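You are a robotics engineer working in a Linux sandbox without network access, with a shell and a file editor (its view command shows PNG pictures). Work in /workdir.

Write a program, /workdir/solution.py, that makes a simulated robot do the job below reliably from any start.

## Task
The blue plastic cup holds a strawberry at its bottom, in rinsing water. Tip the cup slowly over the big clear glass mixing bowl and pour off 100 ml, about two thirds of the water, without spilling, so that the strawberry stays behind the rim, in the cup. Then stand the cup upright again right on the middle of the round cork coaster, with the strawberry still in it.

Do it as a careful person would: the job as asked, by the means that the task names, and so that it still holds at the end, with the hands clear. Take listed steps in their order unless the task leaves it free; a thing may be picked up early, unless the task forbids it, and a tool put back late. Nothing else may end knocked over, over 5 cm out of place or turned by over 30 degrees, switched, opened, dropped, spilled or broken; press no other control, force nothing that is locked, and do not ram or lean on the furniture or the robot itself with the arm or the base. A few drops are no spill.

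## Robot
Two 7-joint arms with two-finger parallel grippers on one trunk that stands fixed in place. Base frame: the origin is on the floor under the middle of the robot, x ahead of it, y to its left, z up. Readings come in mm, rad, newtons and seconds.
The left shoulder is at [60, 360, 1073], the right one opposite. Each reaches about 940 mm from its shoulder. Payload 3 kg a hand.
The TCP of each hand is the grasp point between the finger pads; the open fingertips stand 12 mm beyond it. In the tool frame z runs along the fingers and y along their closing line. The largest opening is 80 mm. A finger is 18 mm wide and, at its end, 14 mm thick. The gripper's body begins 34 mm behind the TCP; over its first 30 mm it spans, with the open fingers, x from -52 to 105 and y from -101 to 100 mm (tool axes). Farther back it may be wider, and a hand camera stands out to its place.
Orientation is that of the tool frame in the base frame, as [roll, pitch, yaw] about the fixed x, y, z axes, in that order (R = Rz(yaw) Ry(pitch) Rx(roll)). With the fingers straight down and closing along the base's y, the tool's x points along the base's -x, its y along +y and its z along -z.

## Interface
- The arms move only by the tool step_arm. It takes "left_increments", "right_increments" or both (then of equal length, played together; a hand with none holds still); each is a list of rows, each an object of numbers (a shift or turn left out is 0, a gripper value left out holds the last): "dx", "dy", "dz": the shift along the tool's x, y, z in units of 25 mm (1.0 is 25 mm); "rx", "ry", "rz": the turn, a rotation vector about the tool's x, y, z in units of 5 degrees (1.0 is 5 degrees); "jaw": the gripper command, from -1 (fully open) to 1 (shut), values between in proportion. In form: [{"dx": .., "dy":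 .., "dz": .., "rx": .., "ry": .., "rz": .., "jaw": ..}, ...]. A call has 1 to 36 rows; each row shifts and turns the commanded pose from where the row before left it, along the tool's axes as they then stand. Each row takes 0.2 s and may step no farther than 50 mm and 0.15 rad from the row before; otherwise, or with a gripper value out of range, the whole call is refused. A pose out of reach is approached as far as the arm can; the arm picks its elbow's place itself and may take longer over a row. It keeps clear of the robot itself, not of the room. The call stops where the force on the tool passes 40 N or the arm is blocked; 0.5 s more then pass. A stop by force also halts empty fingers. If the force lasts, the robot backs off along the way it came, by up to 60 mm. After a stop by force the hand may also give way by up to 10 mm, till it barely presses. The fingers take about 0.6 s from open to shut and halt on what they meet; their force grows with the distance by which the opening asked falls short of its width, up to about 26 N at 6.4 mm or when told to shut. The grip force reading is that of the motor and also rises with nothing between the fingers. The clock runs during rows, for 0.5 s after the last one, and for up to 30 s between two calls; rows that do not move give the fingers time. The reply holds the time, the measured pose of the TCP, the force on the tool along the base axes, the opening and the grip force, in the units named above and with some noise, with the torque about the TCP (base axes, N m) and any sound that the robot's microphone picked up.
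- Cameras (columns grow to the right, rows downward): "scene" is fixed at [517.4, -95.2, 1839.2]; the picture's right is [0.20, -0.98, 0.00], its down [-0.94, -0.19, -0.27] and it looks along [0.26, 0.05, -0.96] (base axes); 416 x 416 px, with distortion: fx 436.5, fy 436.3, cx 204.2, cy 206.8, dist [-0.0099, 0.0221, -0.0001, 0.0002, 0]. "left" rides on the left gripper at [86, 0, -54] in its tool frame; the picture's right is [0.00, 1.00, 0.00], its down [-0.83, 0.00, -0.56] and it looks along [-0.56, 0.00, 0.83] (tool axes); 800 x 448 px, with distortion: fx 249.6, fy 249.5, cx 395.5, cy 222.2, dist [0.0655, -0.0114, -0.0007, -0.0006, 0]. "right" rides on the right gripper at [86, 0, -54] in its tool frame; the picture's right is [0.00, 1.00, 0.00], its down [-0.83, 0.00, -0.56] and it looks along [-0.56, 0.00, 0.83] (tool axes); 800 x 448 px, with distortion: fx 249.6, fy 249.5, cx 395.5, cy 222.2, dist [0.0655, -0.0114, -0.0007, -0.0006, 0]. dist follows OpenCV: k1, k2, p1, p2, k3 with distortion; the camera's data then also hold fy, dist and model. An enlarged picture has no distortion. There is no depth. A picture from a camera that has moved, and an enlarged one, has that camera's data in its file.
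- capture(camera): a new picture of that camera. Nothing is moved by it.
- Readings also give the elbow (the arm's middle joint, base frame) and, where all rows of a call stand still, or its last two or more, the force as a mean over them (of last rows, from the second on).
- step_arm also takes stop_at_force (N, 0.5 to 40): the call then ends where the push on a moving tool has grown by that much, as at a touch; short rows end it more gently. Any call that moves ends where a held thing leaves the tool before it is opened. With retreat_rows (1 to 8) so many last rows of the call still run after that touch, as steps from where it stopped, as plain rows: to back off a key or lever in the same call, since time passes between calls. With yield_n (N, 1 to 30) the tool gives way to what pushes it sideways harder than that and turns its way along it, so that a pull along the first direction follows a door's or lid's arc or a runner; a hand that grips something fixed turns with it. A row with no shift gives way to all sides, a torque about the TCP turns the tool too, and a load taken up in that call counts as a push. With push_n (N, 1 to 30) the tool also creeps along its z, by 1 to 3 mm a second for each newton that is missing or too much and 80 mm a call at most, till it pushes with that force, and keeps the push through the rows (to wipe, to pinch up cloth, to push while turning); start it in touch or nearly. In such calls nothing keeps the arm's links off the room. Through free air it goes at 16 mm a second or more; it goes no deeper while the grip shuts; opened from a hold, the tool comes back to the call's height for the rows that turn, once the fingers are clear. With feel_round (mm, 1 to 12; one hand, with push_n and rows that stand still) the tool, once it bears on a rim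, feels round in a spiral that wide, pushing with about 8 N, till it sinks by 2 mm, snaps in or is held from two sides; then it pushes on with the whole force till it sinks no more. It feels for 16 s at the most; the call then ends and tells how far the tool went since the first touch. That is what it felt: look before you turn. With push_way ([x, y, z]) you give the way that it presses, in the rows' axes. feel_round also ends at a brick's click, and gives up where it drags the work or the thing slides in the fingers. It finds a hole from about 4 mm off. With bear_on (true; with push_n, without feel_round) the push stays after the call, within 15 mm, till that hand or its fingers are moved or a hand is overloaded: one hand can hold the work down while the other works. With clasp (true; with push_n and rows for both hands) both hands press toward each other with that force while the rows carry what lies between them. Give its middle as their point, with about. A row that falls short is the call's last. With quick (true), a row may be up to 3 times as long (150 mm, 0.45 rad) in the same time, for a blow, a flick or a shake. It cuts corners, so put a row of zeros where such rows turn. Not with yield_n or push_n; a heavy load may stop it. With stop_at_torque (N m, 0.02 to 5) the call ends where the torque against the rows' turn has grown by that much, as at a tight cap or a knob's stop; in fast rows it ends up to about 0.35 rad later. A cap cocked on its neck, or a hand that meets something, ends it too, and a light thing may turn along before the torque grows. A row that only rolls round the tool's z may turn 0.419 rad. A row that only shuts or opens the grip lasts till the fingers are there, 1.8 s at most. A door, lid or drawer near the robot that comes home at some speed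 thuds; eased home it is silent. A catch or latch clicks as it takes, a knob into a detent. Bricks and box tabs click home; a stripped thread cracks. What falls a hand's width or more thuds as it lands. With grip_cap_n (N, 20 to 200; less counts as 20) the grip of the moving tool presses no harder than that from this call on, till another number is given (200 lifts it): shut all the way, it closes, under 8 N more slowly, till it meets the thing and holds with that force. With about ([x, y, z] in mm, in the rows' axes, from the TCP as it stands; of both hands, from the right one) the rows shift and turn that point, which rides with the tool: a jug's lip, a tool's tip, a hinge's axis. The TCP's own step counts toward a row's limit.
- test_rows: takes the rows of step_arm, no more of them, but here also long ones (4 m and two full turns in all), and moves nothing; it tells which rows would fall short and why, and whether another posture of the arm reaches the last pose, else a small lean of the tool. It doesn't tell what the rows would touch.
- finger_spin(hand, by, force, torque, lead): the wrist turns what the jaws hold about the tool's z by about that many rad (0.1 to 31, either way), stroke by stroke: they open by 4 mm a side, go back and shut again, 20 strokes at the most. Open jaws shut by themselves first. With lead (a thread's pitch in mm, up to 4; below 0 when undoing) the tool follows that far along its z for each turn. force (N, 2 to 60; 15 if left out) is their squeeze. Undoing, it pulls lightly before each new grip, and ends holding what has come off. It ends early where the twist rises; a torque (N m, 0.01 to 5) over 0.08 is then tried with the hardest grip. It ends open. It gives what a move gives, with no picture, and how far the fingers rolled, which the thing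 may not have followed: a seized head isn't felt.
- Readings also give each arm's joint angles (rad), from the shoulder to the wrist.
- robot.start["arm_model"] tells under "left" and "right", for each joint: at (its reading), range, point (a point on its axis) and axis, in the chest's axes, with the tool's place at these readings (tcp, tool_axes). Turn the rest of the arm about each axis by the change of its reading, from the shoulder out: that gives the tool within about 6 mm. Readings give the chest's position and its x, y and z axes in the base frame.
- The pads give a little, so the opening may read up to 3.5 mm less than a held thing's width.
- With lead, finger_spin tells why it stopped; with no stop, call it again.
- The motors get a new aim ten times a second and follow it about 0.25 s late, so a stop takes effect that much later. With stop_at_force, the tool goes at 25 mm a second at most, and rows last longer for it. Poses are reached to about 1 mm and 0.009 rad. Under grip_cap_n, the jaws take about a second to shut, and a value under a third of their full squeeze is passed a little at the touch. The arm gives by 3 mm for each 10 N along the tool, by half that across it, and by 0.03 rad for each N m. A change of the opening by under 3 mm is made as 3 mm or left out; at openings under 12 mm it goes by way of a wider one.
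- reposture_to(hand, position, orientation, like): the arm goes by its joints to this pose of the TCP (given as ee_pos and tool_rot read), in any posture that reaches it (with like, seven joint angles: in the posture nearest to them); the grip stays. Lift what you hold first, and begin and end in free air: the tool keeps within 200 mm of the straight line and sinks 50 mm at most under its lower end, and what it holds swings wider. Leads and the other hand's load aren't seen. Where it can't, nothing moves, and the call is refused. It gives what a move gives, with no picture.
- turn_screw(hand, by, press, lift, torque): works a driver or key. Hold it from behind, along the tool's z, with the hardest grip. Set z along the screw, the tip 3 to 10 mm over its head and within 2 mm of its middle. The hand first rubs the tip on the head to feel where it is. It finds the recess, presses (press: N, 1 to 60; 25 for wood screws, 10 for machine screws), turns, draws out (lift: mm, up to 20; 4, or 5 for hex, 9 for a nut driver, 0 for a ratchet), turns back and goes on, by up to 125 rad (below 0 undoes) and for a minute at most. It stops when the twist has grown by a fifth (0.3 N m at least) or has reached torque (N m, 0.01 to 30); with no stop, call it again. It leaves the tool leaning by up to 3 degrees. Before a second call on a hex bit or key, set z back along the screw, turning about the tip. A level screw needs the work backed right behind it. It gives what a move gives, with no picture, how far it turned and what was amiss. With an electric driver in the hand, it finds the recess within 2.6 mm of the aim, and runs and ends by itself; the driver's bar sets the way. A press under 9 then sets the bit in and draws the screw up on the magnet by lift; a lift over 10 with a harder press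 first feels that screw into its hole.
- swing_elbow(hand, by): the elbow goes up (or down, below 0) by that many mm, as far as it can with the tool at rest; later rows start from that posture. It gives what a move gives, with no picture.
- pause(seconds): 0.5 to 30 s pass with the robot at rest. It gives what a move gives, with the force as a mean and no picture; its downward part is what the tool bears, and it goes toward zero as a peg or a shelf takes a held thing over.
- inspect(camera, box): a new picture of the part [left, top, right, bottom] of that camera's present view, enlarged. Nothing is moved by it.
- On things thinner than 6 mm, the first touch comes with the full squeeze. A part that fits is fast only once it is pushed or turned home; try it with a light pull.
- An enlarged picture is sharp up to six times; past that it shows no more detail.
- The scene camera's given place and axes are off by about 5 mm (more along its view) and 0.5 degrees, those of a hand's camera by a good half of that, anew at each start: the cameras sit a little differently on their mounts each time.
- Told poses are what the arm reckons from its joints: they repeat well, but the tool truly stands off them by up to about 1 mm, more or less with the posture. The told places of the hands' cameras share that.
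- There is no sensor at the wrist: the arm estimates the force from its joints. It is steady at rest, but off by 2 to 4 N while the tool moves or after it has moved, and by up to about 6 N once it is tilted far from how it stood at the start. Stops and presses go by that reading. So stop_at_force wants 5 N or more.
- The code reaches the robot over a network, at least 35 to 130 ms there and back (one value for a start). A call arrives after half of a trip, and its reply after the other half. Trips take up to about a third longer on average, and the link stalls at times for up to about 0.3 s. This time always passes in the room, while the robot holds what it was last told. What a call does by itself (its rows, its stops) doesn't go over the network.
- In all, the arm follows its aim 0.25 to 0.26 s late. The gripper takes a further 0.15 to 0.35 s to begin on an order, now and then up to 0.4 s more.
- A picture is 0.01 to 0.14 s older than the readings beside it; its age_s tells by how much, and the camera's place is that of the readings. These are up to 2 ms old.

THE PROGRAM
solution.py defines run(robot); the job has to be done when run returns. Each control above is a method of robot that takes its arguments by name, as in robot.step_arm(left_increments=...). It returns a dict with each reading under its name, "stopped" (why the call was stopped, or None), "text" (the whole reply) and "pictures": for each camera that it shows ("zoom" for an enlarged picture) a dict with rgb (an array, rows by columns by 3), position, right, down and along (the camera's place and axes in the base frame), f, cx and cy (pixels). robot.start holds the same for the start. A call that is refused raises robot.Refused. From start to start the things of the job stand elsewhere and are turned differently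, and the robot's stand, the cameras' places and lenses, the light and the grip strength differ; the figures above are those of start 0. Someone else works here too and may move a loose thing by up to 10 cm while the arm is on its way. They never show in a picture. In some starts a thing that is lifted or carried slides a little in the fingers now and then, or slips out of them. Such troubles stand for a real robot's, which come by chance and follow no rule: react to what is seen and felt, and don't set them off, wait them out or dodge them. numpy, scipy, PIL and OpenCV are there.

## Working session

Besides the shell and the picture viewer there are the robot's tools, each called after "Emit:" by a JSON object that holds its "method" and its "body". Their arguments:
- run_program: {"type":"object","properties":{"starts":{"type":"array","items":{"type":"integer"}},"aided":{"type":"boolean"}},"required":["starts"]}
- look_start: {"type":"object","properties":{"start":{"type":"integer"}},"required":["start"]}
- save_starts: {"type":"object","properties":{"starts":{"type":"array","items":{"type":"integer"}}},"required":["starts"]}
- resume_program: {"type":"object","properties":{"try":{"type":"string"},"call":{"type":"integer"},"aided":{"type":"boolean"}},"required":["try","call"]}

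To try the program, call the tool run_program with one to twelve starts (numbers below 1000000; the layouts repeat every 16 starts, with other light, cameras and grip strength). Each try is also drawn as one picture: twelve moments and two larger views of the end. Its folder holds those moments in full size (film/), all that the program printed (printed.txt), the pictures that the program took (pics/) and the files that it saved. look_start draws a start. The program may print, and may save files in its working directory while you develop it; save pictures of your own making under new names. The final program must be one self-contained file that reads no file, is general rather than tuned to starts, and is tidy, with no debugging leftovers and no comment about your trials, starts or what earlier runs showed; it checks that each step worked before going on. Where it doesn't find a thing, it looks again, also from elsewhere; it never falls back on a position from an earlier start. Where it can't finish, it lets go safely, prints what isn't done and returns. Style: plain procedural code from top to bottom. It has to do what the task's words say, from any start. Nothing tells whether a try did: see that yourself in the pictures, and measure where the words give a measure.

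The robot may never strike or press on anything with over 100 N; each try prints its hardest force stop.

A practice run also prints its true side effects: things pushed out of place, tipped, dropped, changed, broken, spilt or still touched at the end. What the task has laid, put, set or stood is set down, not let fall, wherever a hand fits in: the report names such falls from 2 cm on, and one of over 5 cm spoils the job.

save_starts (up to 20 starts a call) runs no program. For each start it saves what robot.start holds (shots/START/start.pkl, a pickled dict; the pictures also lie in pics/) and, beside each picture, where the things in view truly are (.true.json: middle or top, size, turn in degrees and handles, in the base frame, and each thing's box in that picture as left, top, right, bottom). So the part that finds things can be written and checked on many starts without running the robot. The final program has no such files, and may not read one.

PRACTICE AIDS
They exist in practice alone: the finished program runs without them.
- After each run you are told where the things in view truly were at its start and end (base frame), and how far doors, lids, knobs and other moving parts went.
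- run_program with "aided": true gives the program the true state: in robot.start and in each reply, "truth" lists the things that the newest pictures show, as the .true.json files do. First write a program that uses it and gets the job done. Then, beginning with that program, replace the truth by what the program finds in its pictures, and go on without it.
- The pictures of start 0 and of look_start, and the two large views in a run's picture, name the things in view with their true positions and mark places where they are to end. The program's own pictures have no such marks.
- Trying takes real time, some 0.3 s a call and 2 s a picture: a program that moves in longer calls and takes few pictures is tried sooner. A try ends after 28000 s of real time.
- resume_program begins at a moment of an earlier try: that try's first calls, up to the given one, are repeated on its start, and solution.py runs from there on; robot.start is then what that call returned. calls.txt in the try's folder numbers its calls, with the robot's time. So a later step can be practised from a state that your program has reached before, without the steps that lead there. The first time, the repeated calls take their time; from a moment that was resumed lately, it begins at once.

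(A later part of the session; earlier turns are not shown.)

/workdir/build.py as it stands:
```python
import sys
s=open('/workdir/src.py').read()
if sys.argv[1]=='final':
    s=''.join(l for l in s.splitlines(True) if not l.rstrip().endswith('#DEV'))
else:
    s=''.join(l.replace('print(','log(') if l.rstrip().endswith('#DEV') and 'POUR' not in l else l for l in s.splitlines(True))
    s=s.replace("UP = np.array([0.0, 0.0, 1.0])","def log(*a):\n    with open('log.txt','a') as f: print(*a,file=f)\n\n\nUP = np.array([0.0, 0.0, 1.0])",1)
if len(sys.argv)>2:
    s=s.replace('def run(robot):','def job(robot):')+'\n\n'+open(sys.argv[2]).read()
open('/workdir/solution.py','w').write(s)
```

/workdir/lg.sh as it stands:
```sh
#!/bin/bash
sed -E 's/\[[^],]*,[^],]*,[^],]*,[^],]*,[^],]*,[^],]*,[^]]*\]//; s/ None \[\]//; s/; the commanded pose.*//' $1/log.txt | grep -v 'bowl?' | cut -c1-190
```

```bash
cd /workdir && cat h_deep.py; for d in runs/025_* runs/026_* runs/027_* runs/028_* runs/029_*; do echo == $d; grep -hE 'LIFT|TRIAL|RESULT' $d/printed.txt $d/log.txt 2>/dev/null | sort -u | cut -c1-200 | head -20; done
```

```text
GRASP_DIP, GRASP_SHORT, GRASP_DOWN = np.radians(9), 3.0, 34.0
CAP = {}


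def run(robot):
    now = dict(robot.start)
    cup = find_cup(robot, ['scene'])
    bowl = bowl_in(look(robot, 'scene'), 850.0)
    fresh = None
    for k in range(12):
        if fresh is None:
            for _ in range(3):
                fresh = take_cup(robot, now, cup, bowl)
                if fresh is not None:
                    break
                cup = find_cup(robot, ['right', 'scene'], cup)
            if fresh is None:
                print('no grip')
                return
        cup = cup_in_hand(now, fresh)[0]
        z0 = now['right_ee_pos'][2]
        shift_by(robot, now, 97 * UP, 50, **CAP)
        if holding(now):
            grip = look_at_grip(robot, now, fresh)
            if grip is None:
                print(k, 'held, unseen', z0, now['right_finger_gap'])
                return
            slide = pose_gap(grip, fresh)
            if slide[0] > 3 or k == 0:
                print(k, 'held', z0, fresh[0].round(1), grip[0].round(1), 'turned %.1f' % np.degrees(slide[1]), now['right_finger_gap'], now['right_gripper_force'])
            heading = np.arctan2(*tool_pose(now)[1][1::-1, 2])
            move(robot, now, upright_pose(grip, cup + 8 * UP, heading), 70)
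            lower_cup(robot, now, 8)
            if slide[0] < 3:
                now.update(robot.step_arm(right_increments=[{'jaw': -1.0}]))
                move(robot, now, upright_pose(fresh, cup, heading), 40)
                now.update(robot.step_arm(right_increments=[{'jaw': 1.0}], grip_cap_n=30))
                continue
        else:
            print(k, 'SLIPPED', z0, now['right_ee_pos'][2] - z0)
        let_go(robot, now)
        fresh = None
        cup = find_cup(robot, ['right', 'scene'], cup)
        if cup is None:
            return
    if fresh is not None:
        let_go(robot, now)
== runs/025_start2002
== runs/025_start2010
== runs/025_start3102
== runs/025_start3104
== runs/026_start0
== runs/027_start11
== runs/027_start2002
== runs/027_start2010
== runs/027_start25
== runs/027_start3102
== runs/027_start4
== runs/028_start11
== runs/028_start2002
== runs/028_start2010
== runs/028_start25
== runs/028_start3102
== runs/028_start4
== runs/029_start11
== runs/029_start2002
== runs/029_start22
== runs/029_start4
```

View /workdir/runs/031_start22/film.png

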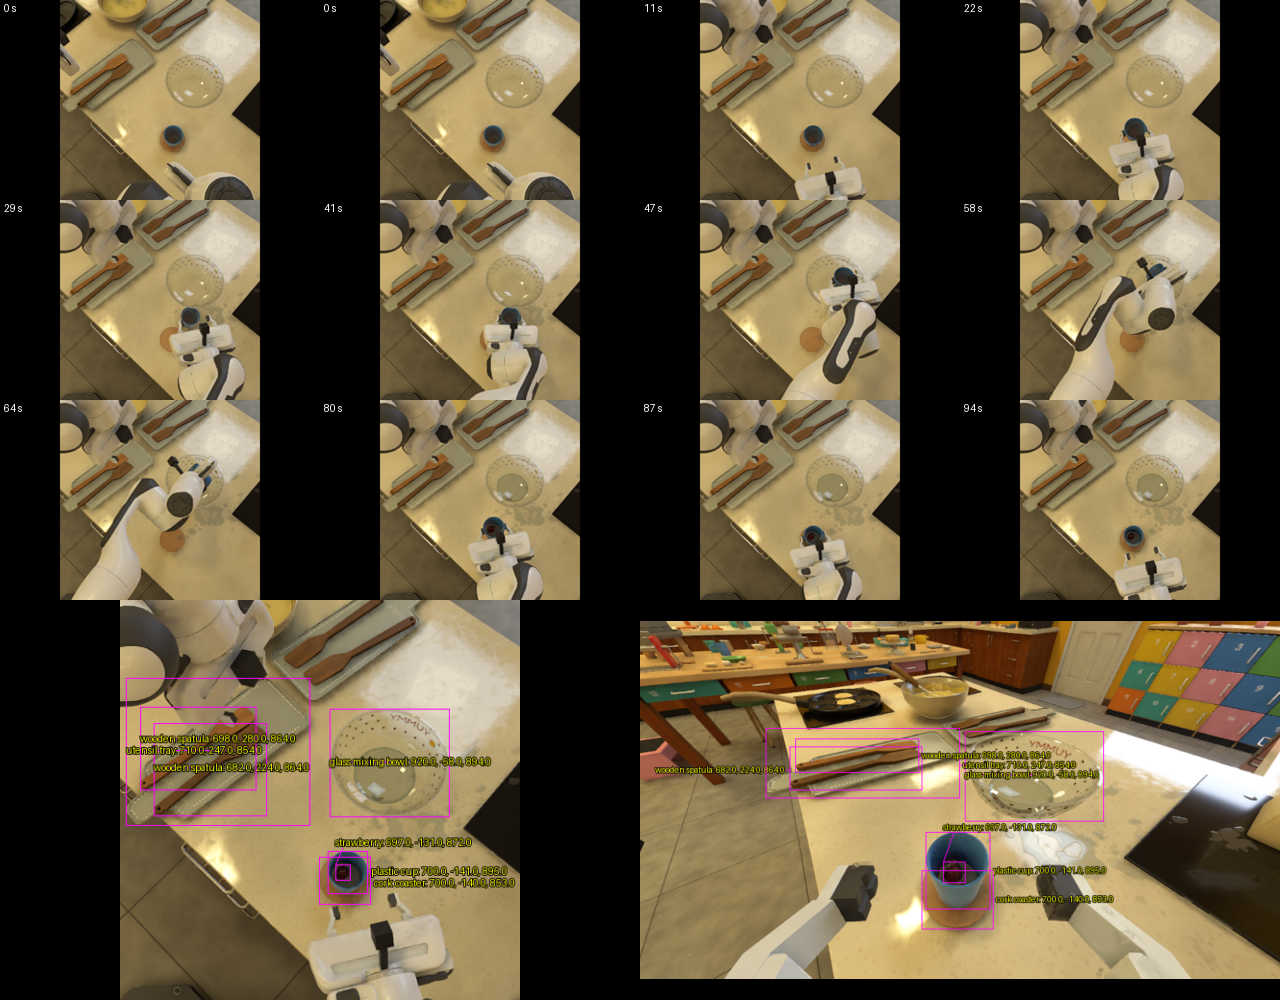

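```bash
cd /workdir && for d in runs/025_* runs/027_* runs/028_* runs/029_*; do echo == $d $(grep -h '^GRASP_DIP' $d/solution.py | tail -1); grep -hE '^[0-9]+ (held|SLIP)|no grip' $d/printed.txt $d/log.txt 2>/dev/null | sort -un | cut -c1-200 | head -20; done
```

```text
== runs/025_start2002 GRASP_DIP, GRASP_SHORT, GRASP_DOWN = np.radians(7), 7.0, 30.0
0 held 904.8 [ -5.4  -2.  -31.1] [-10.6  -1.2  -9.7] 66.9
1 SLIPPED 906.3 94.70000000000005
2 held 905.4 [ -5.7  -2.5 -30.3] [ -5.6  -1.8 -30.5] 66.9
3 held 905.1 [ -4.8  -2.5 -30.9] [ -4.8  -1.7 -15. ] 69.9
== runs/025_start2010 GRASP_DIP, GRASP_SHORT, GRASP_DOWN = np.radians(7), 7.0, 30.0
0 held 906.6 [ -6.   -2.6 -26. ] [ -6.   -2.2 -26.3] 66.2
1 held 905.8 [ -6.8  -2.2 -26.6] [ -8.6  -2.4 -26.8] 65.1
2 held 906.1 [ -6.2  -1.8 -26.6] [-10.2  -2.2  -4.8] 66.2
3 held 905.6 [ -6.7  -2.6 -27.1] [ -7.   -2.  -26.9] 62.6
== runs/025_start3102 GRASP_DIP, GRASP_SHORT, GRASP_DOWN = np.radians(7), 7.0, 30.0
0 held 907.3 [ -3.1   1.1 -32.2] [ -2.9   2.1 -32.4] 66.1
1 held 908.0 [ -3.7   1.3 -31.4] [ -3.5   2.2 -32.2] 66.0
2 held 907.4 [ -3.8   2.3 -32.1] [ -4.1   1.6 -32.1] 65.4
3 held 906.9 [ -3.7   2.4 -32.8] [ -4.1   1.8 -32.7] 65.2
== runs/025_start3104 GRASP_DIP, GRASP_SHORT, GRASP_DOWN = np.radians(7), 7.0, 30.0
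0 held 905.2 [ -3.7   0.8 -32.6] [ -6.1   0.4 -32.9] 62.4
1 held 905.6 [ -4.5  -0.6 -32.2] [ -5.    0.8 -32.3] 62.4
2 held 905.8 [ -4.1   0.1 -32. ] [ -4.5   0.4 -32.2] 62.4
3 held 905.5 [ -4.2  -0.1 -32.1] [ -4.3   0.6 -32.3] 62.4
== runs/027_start11 GRASP_DIP, GRASP_SHORT, GRASP_DOWN = np.radians(13), 6.0, 36.0
0 held 899.1 [ -3.3   0.5 -34.8] [ -4.6   0.2 -34.5] turned 0.7 62.3 22.0
6 held 899.0 [ -3.3   0.5 -34.8] [-7.8  0.4 -7.2] turned 11.5 66.2 21.9
== runs/027_start2002 GRASP_DIP, GRASP_SHORT, GRASP_DOWN = np.radians(13), 6.0, 36.0
0 held 900.4 [ -4.1  -1.4 -35.9] [ -4.5  -1.9 -17. ] turned 0.8 68.5 25.4
6 held 900.2 [ -4.6  -1.6 -35.9] [ -8.1  -2.4 -19.3] turned 13.0 64.4 24.7
== runs/027_start2010 GRASP_DIP, GRASP_SHORT, GRASP_DOWN = np.radians(13), 6.0, 36.0
0 held 901.3 [ -4.7  -3.  -31.2] [ -4.7  -2.3 -31.6] turned 0.1 65.1 25.9
1 SLIPPED 901.3 81.10000000000002
6 held 900.3 [ -5.1  -2.1 -32.4] [ -8.2  -2.1 -12.3] turned 11.6 65.3 28.3
== runs/027_start25 GRASP_DIP, GRASP_SHORT, GRASP_DOWN = np.radians(13), 6.0, 36.0
0 held 899.0 [ -7.3   3.3 -36.5] [ -7.5   1.5 -36.1] turned 0.1 63.4 32.6
3 held 899.3 [ -7.3   3.3 -36.5] [-13.7   2.1  -7.7] turned 12.6 66.1 33.3
4 held 898.7 [ -7.    2.4 -36.6] [ -9.2   1.7 -15.1] turned 11.5 65.4 32.7
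5 held 899.3 [ -6.3   1.4 -35.9] [ -6.5   1.8 -40.4] turned 2.5 60.3 30.1
== runs/027_start3102 GRASP_DIP, GRASP_SHORT, GRASP_DOWN = np.radians(13), 6.0, 36.0
0 held 900.8 [ -2.8   1.9 -39.5] [ -2.7   1.7 -39.2] turned 0.0 64.6 29.7
4 held 900.3 [ -2.8   1.9 -39.5] [ -4.1   2.2 -18.4] turned 12.0 65.0 34.0
6 held 901.6 [ -2.6   2.2 -38.6] [ -3.3   1.8 -42.9] turned 5.3 60.5 25.3
== runs/027_start4 GRASP_DIP, GRASP_SHORT, GRASP_DOWN = np.radians(13), 6.0, 36.0
0 SLIPPED 899.2 75.79999999999995
2 SLIPPED 899.9 72.10000000000002
6 held 900.5 [ -6.8   3.7 -32.1] [-10.9   3.1  -9.1] turned 12.0 66.0 23.1
== runs/028_start11 GRASP_DIP, GRASP_SHORT, GRASP_DOWN = np.radians(13), 6.0, 36.0
0 SLIPPED 899.6 70.0
1 SLIPPED 900.2 97.19999999999993
4 SLIPPED 900.5 97.10000000000002
6 held 893.8 [ -4.2  -0.8 -34.4] [ -7.6   0.1 -10.3] turned 11.5 65.9 22.2
== runs/028_start2002 GRASP_DIP, GRASP_SHORT, GRASP_DOWN = np.radians(13), 6.0, 36.0
0 held 899.0 [ -4.1  -3.  -37. ] [ -5.2  -0.9 -23. ] turned 3.9 67.6 41.1
== runs/028_start2010 GRASP_DIP, GRASP_SHORT, GRASP_DOWN = np.radians(13), 6.0, 36.0
0 held 900.5 [ -6.2  -2.4 -32.1] [ -6.2  -2.5 -32.1] turned 0.1 64.6 41.9
3 held 899.9 [ -6.2  -2.4 -32.1] [-16.4  -2.3 -11.8] turned 13.5 65.1 42.9
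4 held 899.6 [ -6.2  -2.1 -33.1] [ -9.   -2.5 -13. ] turned 12.1 65.0 42.8
6 held 899.5 [ -5.5  -2.8 -32.9] [ -8.2  -2.4 -15. ] turned 12.8 64.6 42.5
== runs/028_start25 GRASP_DIP, GRASP_SHORT, GRASP_DOWN = np.radians(13), 6.0, 36.0
0 held 899.3 [ -7.1   2.6 -36.1] [ -9.3   1.9 -36. ] turned 1.7 61.2 33.0
1 held 899.0 [ -7.1   2.6 -36.1] [ -9.5   1.7 -12.6] turned 11.2 65.8 33.2
5 held 898.4 [ -7.7   2.6 -36.3] [ -8.1   1.7 -19.8] turned 10.2 64.4 33.2
== runs/028_start3102 GRASP_DIP, GRASP_SHORT, GRASP_DOWN = np.radians(13), 6.0, 36.0
0 held 900.7 [ -3.    2.3 -39.2] [ -3.    1.9 -39.2] turned 0.1 64.6 29.6
2 SLIPPED 900.9 80.5
4 held 901.0 [ -3.9   1.6 -38.4] [-11.4   1.7 -12.9] turned 13.8 65.9 34.2
6 held 900.9 [ -2.5   1.2 -38.9] [ -4.2   2.1 -21.4] turned 12.8 64.5 33.8
== runs/028_start4 GRASP_DIP, GRASP_SHORT, GRASP_DOWN = np.radians(13), 6.0, 36.0
0 SLIPPED 899.7 84.69999999999993
4 held 898.7 [ -7.1   3.6 -32.7] [-11.6   3.  -10.5] turned 11.6 65.6 22.7
5 held 899.7 [ -6.6   4.4 -32.2] [-11.5   3.6 -13.4] turned 13.3 64.9 21.9
== runs/029_start11 GRASP_DIP, GRASP_SHORT, GRASP_DOWN = np.radians(9), 3.0, 34.0
0 held 901.7 [ -0.7   0.6 -32. ] [ -0.7   0.5 -32.1] turned 0.1 64.4 22.0
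3 held 902.3 [ -0.7   0.6 -32. ] [ 0.5  0.4 -4.8] turned 1.9 66.2 22.1
5 held 901.2 [ -0.6   1.  -32.6] [ -1.2   0.3 -36.1] turned 1.9 60.8 21.0
6 held 900.8 [ -0.7  -0.1 -33. ] [ -3.4   0.2 -11.6] turned 7.8 65.9 22.2
8 held 902.2 [  0.1   0.5 -31.7] [ -0.2   0.6 -36.3] turned 1.9 60.8 19.7
10 held 900.6 [ -0.2   0.9 -33.1] [ -2.1   0.6 -10.1] turned 7.6 65.9 21.9
== runs/029_start2002 GRASP_DIP, GRASP_SHORT, GRASP_DOWN = np.radians(9), 3.0, 34.0
0 held 901.3 [ -1.   -2.1 -35.3] [ -0.4  -1.9 -34.7] turned 0.5 65.8 24.7
1 held 901.0 [ -1.   -2.1 -35.3] [ 0.2 -2.2 -8.2] turned 5.2 68.1 24.5
2 held 902.0 [ -0.5  -1.4 -34. ] [ 0.7 -2.7 -8.6] turned 3.8 66.0 23.6
4 held 901.9 [ -1.   -2.1 -34.2] [ -1.8  -1.8 -38.2] turned 2.4 61.0 24.5
6 held 900.8 [ -1.   -2.1 -35.1] [ -3.3  -1.9 -17.1] turned 8.3 65.1 26.6
9 held 901.4 [ -1.1  -2.8 -34.5] [ -0.1  -2.8 -17.5] turned 7.6 64.9 27.9
11 held 900.8 [ -0.2  -1.8 -34.8] [ -1.   -2.1 -17.6] turned 8.1 64.9 27.7
== runs/029_start22 GRASP_DIP, GRASP_SHORT, GRASP_DOWN = np.radians(9), 3.0, 34.0
0 held 901.1 [  1.    1.1 -35.3] [  0.9   0.5 -35.1] turned 0.4 65.5 23.8
4 held 901.6 [  1.    1.1 -35.3] [  0.4   0.4 -41. ] turned 3.7 60.7 21.0
6 held 901.4 [  1.4   1.4 -34.4] [ -0.1   0.7 -10.8] turned 7.5 66.1 24.2
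== runs/029_start4 GRASP_DIP, GRASP_SHORT, GRASP_DOWN = np.radians(9), 3.0, 34.0
0 held 902.4 [ -2.6   3.3 -30.9] [ -2.9   3.5 -29.4] turned 0.1 65.3 22.9
7 held 902.1 [ -2.6   3.3 -30.9] [-4.9  3.1 -6.4] turned 7.8 66.2 23.1
11 held 900.8 [ -3.8   3.8 -30.8] [-6.9  3.4 -7.7] turned 7.9 66.0 22.6
```

```bash
cd /workdir && for d in $(ls -d runs/01[0-8]_* runs/02[0-3]_*); do [ -f $d/log.txt ] || continue; n=$(grep -c '   grip' $d/log.txt); [ $n -gt 6 ] || continue; echo -n "$d: "; ./lg.sh $d | grep -E 'shut|left the tool|   grip' | sed -E 's/ +/ /g; s/^ grip \[ ?([-0-9.]+) ([-0-9.]+) ([-0-9.]+) ?\].*/\1,\3/; s/.*left the tool.*/LOST/; s/^ shut ([0-9.]+) ([0-9.]+)/S(\1 \2)/' | tr '\n' ' ' | cut -c1-260; echo; done
```

```text
runs/017_start13: -0.1,-21.3 S(68.3 23.1) -0.5,-21.1 -0.4,-20.7 -0.2,-21. 0.,-20.3 -0.,-19.5 -0.3,-19.6 -0.,-21.2 0.1,-20.8 -0.4,-21. 

runs/017_start14: -1.7,-22.2 S(68.2 26.6) -1.8,-22.1 -1.5,-22.7 -1.5,-22.4 -1.3,-22.1 -1.5,-21.7 -1.3,-22.1 -1.8,-22.3 -2.,-22.5 -1.6,-22.4 

runs/017_start15: -5.5,-19.1 S(69.4 26.7) -5.,-18.6 -5.1,-18.6 -5.2,-18.5 -7.4,-19.5 -8.2,-18.6 -7.9,-18.8 -7.8,-23. -8.,-24.8 -7.8,-24.8 

runs/017_start21: -4.3,-16.1 S(69.0 20.5) -5.2,-16.6 -6.5,-16.8 -6.4,-17. -6.2,-16.8 -6.,-16.8 -6.2,-16.4 -7.8,-17.4 -8.1,-17.4 -8.,-17.9 

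runs/017_start22: -0.8,-20.9 S(68.2 24.1) LOST -0.2,-19.8 S(67.6 24.3) -0.7,-20.3 -0.8,-20. -0.5,-20.3 -0.5,-20.3 -0.4,-20. -0.3,-20.1 -0.7,-20.3 0.1,-19.9 -0.8,-20.3 

runs/017_start23: 0.5,-22.8 S(68.4 27.4) 0.4,-23.2 0.7,-22.9 0.7,-22.8 0.6,-22.9 0.5,-22.2 0.6,-22.3 0.6,-23. 0.4,-23.1 0.5,-23. 

runs/017_start24: -4.5,-14.7 S(67.3 26.7) -4.,-14.7 -4.1,-14.8 -4.2,-14.4 -4.,-14. -4.3,-13.7 -4.,-13.7 -4.2,-14.7 -3.9,-14.9 -3.9,-14.4 

runs/017_start25: -5.3,-19.4 S(67.1 32.3) LOST -5.6,-19.4 S(65.2 32.8) -6.1,-19.6 -6.3,-19.6 -6.,-19.1 -6.3,-18.6 -8.3,-20.8 -8.5,-21.3 -8.6,-21.8 -8.4,-21.4 -8.7,-21.3 -8.3,-20.8 -8.8,-22.6 -8.8,-22.5 -9.1,-22.4 

runs/017_start26: -6.,-19.5 S(68.6 26.2) -5.8,-19.6 -6.,-19.2 -5.4,-18.8 -5.5,-19.4 -5.6,-18.6 -6.,-18.4 -5.9,-19.4 -6.,-19.3 -5.9,-19.4 

runs/017_start27: -11.2,-16.3 S(66.9 23.2) -11.,-16.2 -11.4,-16.2 -11.1,-16.4 -11.1,-16.5 -10.6,-16.3 -11.,-16.1 -11.4,-16.2 -11.4,-16.4 -11.1,-16. 

runs/018_start0: -1.9,-19.1 S(67.2 26.6) -1.3,-17.9 S(69.4 25.7) -1.5,-17.9 -1.6,-18. -1.7,-17.8 -1.6,-16.9 -1.3,-16.5 -1.6,-16.2 -1.4,-17.9 -1.4,-18.2 -1.7,-17.9 

runs/018_start1: -7.3,-16.5 S(68.3 28.0) -8.4,-17.7 S(65.3 28.1) -8.7,-17.9 -8.2,-18.3 -7.9,-18.3 -10.6,-23.4 -10.2,-22.8 -10.4,-24.3 -10.9,-24. -11.1,-24.7 -10.9,-24.8 -11.1,-25. 

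runs/018_start2: -0.6,-19.1 S(69.1 29.0) 0.1,-17.7 S(68.9 28.9) -0.4,-17.5 0.2,-17.7 -0.2,-17. -0.8,-16.7 -0.5,-16.5 -0.4,-16.4 -0.6,-17.5 -0.6,-17.6 -0.3,-17.5 

runs/018_start3: -6.,-17.5 S(67.1 27.4) -6.3,-18.1 S(69.0 27.1) -7.2,-17.5 -7.,-17.5 -6.8,-17.5 -6.9,-17.3 -7.,-17. -6.7,-16.8 -6.9,-17.6 -7.,-17.4 -6.9,-17.4 

runs/018_start5: -4.8,-19.5 S(69.0 28.7) -4.1,-19.6 S(69.3 28.7) -4.3,-19.5 -4.2,-19.2 -4.1,-19.5 -4.2,-24.6 -3.9,-24.9 -4.5,-24.7 -4.2,-25.3 -4.3,-25.2 -4.4,-25.4 -5.1,-18.3 S(69.0 29.3) -4.9,-15. -4.8,-15.1 -4.6,-14.9 -4.5,-15.1 

runs/018_start6: -5.2,-20.1 S(68.4 31.7) -5.3,-20.7 S(68.9 32.5) -5.5,-20.8 -5.8,-20.2 -5.6,-20.9 -5.1,-20.7 -6.2,-19.7 -5.1,-20.1 -5.6,-20.3 -5.5,-20.1 -5.7,-20.5 

runs/020_start2002: -1.7,-19.3 S(69.2 24.6) LOST LOST -1.2,-19.4 S(66.0 24.7) LOST LOST -2.,-20.2 S(64.6 24.3) -2.6,-24. -2.7,-24. -2.5,-23.8 -2.9,-23.5 -2.6,-23.7 -2.8,-23.2 -2.6,-23.1 -3.1,-24. -3.,-24. -2.7,-23.9 

runs/020_start2010: -3.1,-16.9 S(68.2 27.1) -3.,-16.9 -3.4,-17.2 -3.2,-16.7 -3.1,-16.3 -2.9,-15.9 -3.4,-15.7 -3.1,-16.6 -3.6,-16.1 -3.6,-17. 

runs/021_start2003: -4.7,-20.6 S(67.3 24.3) -4.8,-20.4 -3.,-20.9 -3.2,-20.7 -3.1,-20.6 -3.4,-20.2 -3.5,-20.4 -3.6,-21.4 -3.8,-21.6 -3.8,-21.7 

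runs/021_start2004: -7.7,-18. S(68.2 30.3) -7.9,-17.7 -7.9,-18.1 -7.8,-17.8 -7.7,-17.6 -8.2,-16.9 -8.5,-16.5 -7.7,-18. -8.1,-18. -7.9,-17.9 

runs/021_start2008: 0.4,-22.1 S(67.0 29.2) 0.5,-21.8 0.3,-21.8 0.3,-21.6 -0.1,-21. -0.1,-21. 0.1,-21.1 -1.4,-22.1 -1.7,-27.1 -1.8,-27.2 -2.1,-27.6 

runs/021_start2009: -4.2,-18.5 S(66.6 31.0) -4.4,-18.1 -4.2,-18.5 -4.3,-18.2 -4.3,-17.6 -4.6,-17.5 -4.2,-17.4 -4.2,-18.4 -4.3,-18.3 -4.6,-18.1 

runs/021_start2011: -3.5,-20.4 S(67.1 26.7) -3.6,-20. -3.3,-20. -3.1,-20.8 -2.8,-20.7 -4.,-21. -3.4,-20.7 -4.3,-20.9 -5.2,-23. -4.6,-22.6 -4.6,-22.7 

runs/022_start0: shut on bowl 0.0 -1.4,-19.7 S(67.2 26.2) -1.4,-19.4 -1.1,-19.4 -1.2,-19.1 -1.1,-18.6 -1.1,-18.3 -1.2,-18.1 -1.5,-19.6 -1.2,-19.4 -0.3,-19.1 

runs/023_start1: -8.7,-17.5 S(68.2 27.9) -8.8,-17.3 -9.1,-17.2 -9.,-17.3 -8.7,-16.7 -8.9,-17.3 -8.8,-17.3 -9.2,-17. -10.2,-18.1 -10.4,-17.9 

runs/023_start3: -6.,-18.7 S(67.5 27.7) -6.2,-17. -6.1,-17.3 -5.7,-16.9 -5.7,-17.1 -5.5,-17.1 -5.7,-16.3 -6.3,-17.1 -6.1,-16.6 -6.2,-16.7 
```

```bash
cd /workdir && python3 build.py final && cp solution.py final_v3.py && awk 'length > 120 {print FILENAME": "FNR}' solution.py; grep -n 'DEV\|log.txt\|open(' solution.py; python3 -m pyflakes solution.py 2>&1 | head; python3 -c "import ast;ast.parse(open('solution.py').read())"; wc -l solution.py; grep -n 'print' solution.py
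```

```text
python3.13: No module named pyflakes
846 solution.py
269:    """The middle of the glass bowl's rim: a ring with printed dots, through which the counter shows."""
279:        printed = np.sum(np.linalg.norm(dots - centre[:2], axis=1) < BOWL_RADIUS)
280:        if score > 0.25 and score * printed > best and inside.any() and outside.any():
283:                bowl, best = centre, score * printed
565:    footprint = np.array([[x, side * y, 0.0] for x, y in ((8, 56), (-39, 101), (-110, 101), (-190, 101))
568:    gaps = [min(apart(cup + turn_about(UP, heading) @ corner, bowl) for corner in footprint) for heading in headings]
693:            print('The bowl is nowhere to be seen.')
701:            print('The bowl is out of reach.')
715:                print('The waterline is not to be seen.')
724:            print('The waterline is not to be seen: the amount is reckoned from how far the cup was tipped.')
793:        print('Not done: the cup is nowhere to be seen, so nothing was poured.')
808:            print('The bowl is nowhere to be seen.')
824:                print('The cup slipped out of the fingers; water may have been spilt.')
833:            print('The cup is not to be seen standing upright.')
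840:    print('Poured %.0f ml.' % water['poured'])
842:        print('Not done: that is not the %.0f ml asked for.' % AMOUNT)
844:        print('Not done: the strawberry was not seen in the cup after pouring.')
846:        print('Not done: the cup was not seen standing on the middle of the coaster.')
```

Emit:
{"method": "run_program", "body": {"starts": [4201,4202,4203,4204,4205,4206,4207,4208,4209,4210,4211,4212]}}

```text
start 4201: the program ran to its end; ended at 75 s after 78 calls; force stops 0; side effects: none; picture: runs/032_start4201/film.png
truly, at the start (base frame, mm): plastic cup middle [700.0, -90.0, 895.0], turned 180.0 degrees; glass mixing bowl middle [917.0, -13.0, 894.0], turned 93.0 degrees; wooden spatula middle [682.0, 274.0, 864.0], turned -4.0 degrees; wooden spatula middle [698.0, 330.0, 864.0], turned -8.0 degrees; utensil tray middle [710.0, 297.0, 854.0], turned -6.0 degrees; table card stand middle [625.0, -490.0, 891.0], turned 140.0 degrees; cork coaster middle [700.0, -90.0, 853.0], turned 180.0 degrees
truly, at the end (base frame, mm): plastic cup middle [700.0, -91.0, 895.0], turned 172.0 degrees; glass mixing bowl middle [917.0, -13.0, 894.0], turned 94.0 degrees; cork coaster middle [700.0, -90.0, 853.0], turned -180.0 degrees; wooden spatula middle [682.0, 274.0, 864.0], turned -4.0 degrees; utensil tray middle [710.0, 297.0, 854.0], turned -6.0 degrees; wooden spatula middle [698.0, 330.0, 864.0], turned -8.0 degrees; table card stand middle [625.0, -490.0, 891.0], turned 140.0 degrees; class sign middle [799.0, -572.0, 1007.0], turned 141.0 degrees
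truly, parts that move: top mould drawer slides from 0 (shut) to 240 (open) mm: 0 at the start, 0 to 0 on the way, 0 at the end
Poured 98 ml.

start 4202: the program ran to its end; ended at 67 s after 75 calls; force stops 0; side effects: none; picture: runs/032_start4202/film.png
truly, at the start (base frame, mm): plastic cup middle [700.0, -140.0, 895.0], turned 180.0 degrees; glass mixing bowl middle [910.0, -34.0, 894.0], turned -8.0 degrees; wooden spatula middle [682.0, 224.0, 864.0], turned -4.0 degrees; wooden spatula middle [698.0, 280.0, 864.0], turned -8.0 degrees; utensil tray middle [710.0, 247.0, 854.0], turned -6.0 degrees; table card stand middle [625.0, -540.0, 891.0], turned 140.0 degrees; cork coaster middle [700.0, -140.0, 853.0], turned 180.0 degrees
truly, at the end (base frame, mm): plastic cup middle [699.0, -141.0, 895.0], turned 180.0 degrees; glass mixing bowl middle [910.0, -34.0, 894.0], turned -8.0 degrees; strawberry middle [704.0, -136.0, 870.0], turned -177.0 degrees; cork coaster middle [700.0, -140.0, 853.0], turned -180.0 degrees; wooden spatula middle [682.0, 224.0, 864.0], turned -4.0 degrees; utensil tray middle [710.0, 247.0, 854.0], turned -6.0 degrees; wooden spatula middle [698.0, 280.0, 864.0], turned -8.0 degrees; table card stand middle [625.0, -540.0, 891.0], turned 140.0 degrees; class sign middle [799.0, -622.0, 1007.0], turned 141.0 degrees
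truly, parts that move: top mould drawer slides from 0 (shut) to 240 (open) mm: 0 at the start, 0 to 0 on the way, 0 at the end
Poured 100 ml.

start 4203: the program ran to its end; ended at 73 s after 75 calls; force stops 0; side effects: none; picture: runs/032_start4203/film.png
truly, at the start (base frame, mm): plastic cup middle [700.0, -90.0, 895.0], turned 180.0 degrees; glass mixing bowl middle [904.0, 7.0, 894.0], turned -1.0 degrees; table card stand middle [625.0, -490.0, 891.0], turned 140.0 degrees
truly, at the end (base frame, mm): plastic cup middle [700.0, -91.0, 895.0], turned 180.0 degrees; glass mixing bowl middle [904.0, 7.0, 894.0], turned -1.0 degrees; cork coaster middle [700.0, -90.0, 853.0], turned 180.0 degrees; wooden spatula middle [682.0, 274.0, 864.0], turned -4.0 degrees; utensil tray middle [710.0, 297.0, 854.0], turned -6.0 degrees; wooden spatula middle [698.0, 330.0, 864.0], turned -8.0 degrees; table card stand middle [625.0, -490.0, 891.0], turned 140.0 degrees; class sign middle [799.0, -572.0, 1007.0], turned 141.0 degrees
truly, parts that move: top mould drawer slides from 0 (shut) to 240 (open) mm: 0 at the start, 0 to 0 on the way, 0 at the end
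Poured 96 ml.

start 4204: the program ran to its end; ended at 72 s after 76 calls; force stops 0; side effects: none; picture: runs/032_start4204/film.png
truly, at the start (base frame, mm): plastic cup middle [700.0, -190.0, 895.0], turned 180.0 degrees; glass mixing bowl middle [920.0, -100.0, 894.0], turned -61.0 degrees; wooden spatula middle [682.0, 174.0, 864.0], turned -4.0 degrees; wooden spatula middle [698.0, 230.0, 864.0], turned -8.0 degrees; utensil tray middle [710.0, 197.0, 854.0], turned -6.0 degrees; table card stand middle [625.0, -590.0, 891.0], turned 140.0 degrees
truly, at the end (base frame, mm): plastic cup middle [700.0, -191.0, 895.0], turned -180.0 degrees; glass mixing bowl middle [920.0, -100.0, 894.0], turned -61.0 degrees; strawberry middle [706.0, -184.0, 870.0], turned -127.0 degrees; cork coaster middle [700.0, -190.0, 853.0], turned 180.0 degrees; wooden spatula middle [682.0, 174.0, 864.0], turned -4.0 degrees; utensil tray middle [710.0, 197.0, 854.0], turned -6.0 degrees; wooden spatula middle [698.0, 230.0, 864.0], turned -8.0 degrees; table card stand middle [625.0, -590.0, 891.0], turned 140.0 degrees
truly, parts that move: top mould drawer slides from 0 (shut) to 240 (open) mm: 0 at the start, 0 to 0 on the way, 0 at the end
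Poured 100 ml.

start 4205: the program ran to its end; ended at 73 s after 75 calls; force stops 0; side effects: none; picture: runs/032_start4205/film.png
truly, at the start (base frame, mm): plastic cup middle [700.0, -140.0, 895.0], turned 180.0 degrees; glass mixing bowl middle [887.0, -39.0, 894.0], turned 88.0 degrees; wooden spatula middle [682.0, 224.0, 864.0], turned -4.0 degrees; wooden spatula middle [698.0, 280.0, 864.0], turned -8.0 degrees; utensil tray middle [710.0, 246.0, 854.0], turned -6.0 degrees
truly, at the end (base frame, mm): plastic cup middle [699.0, -141.0, 895.0], turned 179.0 degrees; glass mixing bowl middle [887.0, -39.0, 894.0], turned 88.0 degrees; cork coaster middle [700.0, -140.0, 853.0], turned 180.0 degrees; wooden spatula middle [682.0, 224.0, 864.0], turned -4.0 degrees; utensil tray middle [710.0, 246.0, 854.0], turned -6.0 degrees; wooden spatula middle [698.0, 280.0, 864.0], turned -8.0 degrees; table card stand middle [625.0, -540.0, 891.0], turned 140.0 degrees; class sign middle [799.0, -623.0, 1007.0], turned 140.0 degrees
truly, parts that move: top mould drawer slides from 0 (shut) to 240 (open) mm: 0 at the start, 0 to 0 on the way, 0 at the end
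Poured 98 ml.

start 4206: the program ran to its end; ended at 77 s after 76 calls; force stops 0; side effects: none; picture: runs/032_start4206/film.png
truly, at the start (base frame, mm): plastic cup middle [700.0, -140.0, 895.0], turned 180.0 degrees; glass mixing bowl middle [903.0, -62.0, 894.0], turned -13.0 degrees; wooden spatula middle [682.0, 224.0, 864.0], turned -4.0 degrees
truly, at the end (base frame, mm): plastic cup middle [700.0, -141.0, 895.0], turned 170.0 degrees; glass mixing bowl middle [903.0, -62.0, 894.0], turned -13.0 degrees; cork coaster middle [700.0, -140.0, 853.0], turned 180.0 degrees; wooden spatula middle [682.0, 224.0, 864.0], turned -4.0 degrees; utensil tray middle [710.0, 247.0, 854.0], turned -6.0 degrees; wooden spatula middle [698.0, 280.0, 864.0], turned -8.0 degrees; table card stand middle [625.0, -540.0, 891.0], turned 140.0 degrees; class sign middle [799.0, -622.0, 1007.0], turned 141.0 degrees
truly, parts that move: top mould drawer slides from 0 (shut) to 240 (open) mm: 0 at the start, 0 to 0 on the way, 0 at the end
Poured 97 ml.

start 4207: the program ran to its end; ended at 68 s after 76 calls; force stops 0; side effects: none; picture: runs/032_start4207/film.png
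truly, at the start (base frame, mm): plastic cup middle [700.0, -190.0, 895.0], turned 180.0 degrees; glass mixing bowl middle [919.0, -101.0, 894.0], turned -12.0 degrees; cork coaster middle [700.0, -190.0, 853.0], turned 180.0 degrees; wooden spatula middle [682.0, 174.0, 864.0], turned -4.0 degrees; table card stand middle [625.0, -590.0, 891.0], turned 140.0 degrees; wooden spatula middle [698.0, 230.0, 864.0], turned -8.0 degrees; utensil tray middle [710.0, 196.0, 854.0], turned -6.0 degrees
truly, at the end (base frame, mm): plastic cup middle [700.0, -190.0, 895.0], turned -179.0 degrees; glass mixing bowl middle [919.0, -101.0, 894.0], turned -12.0 degrees; cork coaster middle [700.0, -190.0, 853.0], turned 180.0 degrees; wooden spatula middle [682.0, 174.0, 864.0], turned -4.0 degrees; utensil tray middle [710.0, 196.0, 854.0], turned -6.0 degrees; wooden spatula middle [698.0, 230.0, 864.0], turned -8.0 degrees; table card stand middle [625.0, -590.0, 891.0], turned 140.0 degrees
truly, parts that move: top mould drawer slides from 0 (shut) to 240 (open) mm: 0 at the start, 0 to 0 on the way, 0 at the end; middle hob power key slides from 0 (shut) to 2 (open) mm: -0 at the start, -0 to -0 on the way, -0 at the end
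Poured 97 ml.

start 4208: the program ran to its end; ended at 70 s after 75 calls; force stops 0; side effects: none; picture: runs/032_start4208/film.png
truly, at the start (base frame, mm): plastic cup middle [700.0, -90.0, 895.0], turned 180.0 degrees; glass mixing bowl middle [907.0, -19.0, 894.0], turned -86.0 degrees; wooden spatula middle [682.0, 274.0, 864.0], turned -4.0 degrees; wooden spatula middle [698.0, 330.0, 864.0], turned -8.0 degrees; utensil tray middle [710.0, 297.0, 854.0], turned -6.0 degrees; table card stand middle [625.0, -490.0, 891.0], turned 140.0 degrees
truly, at the end (base frame, mm): plastic cup middle [700.0, -90.0, 895.0], turned 180.0 degrees; glass mixing bowl middle [907.0, -19.0, 894.0], turned -86.0 degrees; strawberry middle [708.0, -84.0, 870.0], turned -133.0 degrees; cork coaster middle [700.0, -90.0, 853.0], turned 180.0 degrees; wooden spatula middle [682.0, 274.0, 864.0], turned -4.0 degrees; utensil tray middle [710.0, 297.0, 854.0], turned -6.0 degrees; wooden spatula middle [698.0, 330.0, 864.0], turned -8.0 degrees; table card stand middle [625.0, -490.0, 891.0], turned 140.0 degrees; class sign middle [799.0, -572.0, 1007.0], turned 141.0 degrees
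Poured 99 ml.

start 4209: the program ran to its end; ended at 150 s after 178 calls; force stops 0; side effects: none; picture: runs/032_start4209/film.png
truly, at the start (base frame, mm): plastic cup middle [700.0, -140.0, 895.0], turned 180.0 degrees; glass mixing bowl middle [917.0, -33.0, 894.0], turned -15.0 degrees; cork coaster middle [700.0, -140.0, 853.0], turned 180.0 degrees; table card stand middle [625.0, -540.0, 891.0], turned 140.0 degrees
truly, at the end (base frame, mm): plastic cup middle [701.0, -140.0, 895.0], turned 167.0 degrees; glass mixing bowl middle [917.0, -33.0, 894.0], turned -15.0 degrees; strawberry middle [704.0, -133.0, 870.0], turned -59.0 degrees; cork coaster middle [700.0, -140.0, 853.0], turned 180.0 degrees; wooden spatula middle [682.0, 224.0, 864.0], turned -4.0 degrees; utensil tray middle [710.0, 246.0, 854.0], turned -6.0 degrees; wooden spatula middle [698.0, 280.0, 864.0], turned -8.0 degrees; table card stand middle [625.0, -540.0, 891.0], turned 140.0 degrees; class sign middle [799.0, -623.0, 1007.0], turned 140.0 degrees
Poured 102 ml.

start 4210: the program ran to its end; ended at 66 s after 76 calls; force stops 0; side effects: none; picture: runs/032_start4210/film.png
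truly, at the start (base frame, mm): plastic cup middle [700.0, -190.0, 895.0], turned 180.0 degrees; glass mixing bowl middle [904.0, -97.0, 894.0], turned 91.0 degrees; cork coaster middle [700.0, -190.0, 853.0], turned 180.0 degrees; wooden spatula middle [682.0, 174.0, 864.0], turned -4.0 degrees
truly, at the end (base frame, mm): plastic cup middle [700.0, -191.0, 895.0], turned 180.0 degrees; glass mixing bowl middle [904.0, -97.0, 894.0], turned 91.0 degrees; cork coaster middle [700.0, -190.0, 853.0], turned -180.0 degrees; wooden spatula middle [682.0, 174.0, 864.0], turned -4.0 degrees; utensil tray middle [710.0, 197.0, 854.0], turned -6.0 degrees; wooden spatula middle [698.0, 230.0, 864.0], turned -8.0 degrees; table card stand middle [625.0, -590.0, 891.0], turned 140.0 degrees
truly, parts that move: top mould drawer slides from 0 (shut) to 240 (open) mm: 0 at the start, 0 to 0 on the way, 0 at the end
Poured 96 ml.

start 4211: the program ran to its end; ended at 69 s after 76 calls; force stops 0; side effects: none; picture: runs/032_start4211/film.png
truly, at the start (base frame, mm): plastic cup middle [700.0, -90.0, 895.0], turned 180.0 degrees; glass mixing bowl middle [919.0, -30.0, 894.0], turned -8.0 degrees; wooden spatula middle [682.0, 274.0, 864.0], turned -4.0 degrees; wooden spatula middle [698.0, 330.0, 864.0], turned -8.0 degrees; utensil tray middle [710.0, 296.0, 854.0], turned -6.0 degrees
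truly, at the end (base frame, mm): plastic cup middle [699.0, -90.0, 895.0], turned 172.0 degrees; glass mixing bowl middle [919.0, -30.0, 894.0], turned -8.0 degrees; strawberry middle [693.0, -81.0, 870.0], turned 121.0 degrees; cork coaster middle [700.0, -90.0, 853.0], turned 180.0 degrees; wooden spatula middle [682.0, 274.0, 864.0], turned -4.0 degrees; utensil tray middle [710.0, 296.0, 854.0], turned -6.0 degrees; wooden spatula middle [698.0, 330.0, 864.0], turned -8.0 degrees; table card stand middle [625.0, -490.0, 891.0], turned 140.0 degrees; class sign middle [799.0, -573.0, 1007.0], turned 140.0 degrees
truly, parts that move: top mould drawer slides from 0 (shut) to 240 (open) mm: 0 at the start, 0 to 0 on the way, 0 at the end
Poured 97 ml.

start 4212: the program ran to its end; ended at 108 s after 108 calls; force stops 0; side effects: none; picture: runs/032_start4212/film.png
truly, at the start (base frame, mm): plastic cup middle [700.0, -140.0, 895.0], turned 180.0 degrees; glass mixing bowl middle [915.0, -76.0, 894.0], turned -116.0 degrees; cork coaster middle [700.0, -140.0, 853.0], turned 180.0 degrees; table card stand middle [625.0, -540.0, 891.0], turned 140.0 degrees
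truly, at the end (base frame, mm): plastic cup middle [700.0, -136.0, 895.0], turned 168.0 degrees; glass mixing bowl middle [915.0, -76.0, 894.0], turned -116.0 degrees; strawberry middle [703.0, -132.0, 872.0], turned -166.0 degrees; cork coaster middle [700.0, -140.0, 853.0], turned 180.0 degrees; wooden spatula middle [682.0, 224.0, 864.0], turned -4.0 degrees; utensil tray middle [710.0, 246.0, 854.0], turned -6.0 degrees; wooden spatula middle [698.0, 280.0, 864.0], turned -8.0 degrees; table card stand middle [625.0, -540.0, 891.0], turned 140.0 degrees; class sign middle [799.0, -623.0, 1007.0], turned 140.0 degrees
truly, parts that move: top mould drawer slides from 0 (shut) to 240 (open) mm: 0 at the start, 0 to 0 on the way, 0 at the end; middle hob power key slides from 0 (shut) to 2 (open) mm: -0 at the start, -0 to -0 on the way, -0 at the end
The cup slipped out of the fingers; water may have been spilt.
Poured 100 ml.
```

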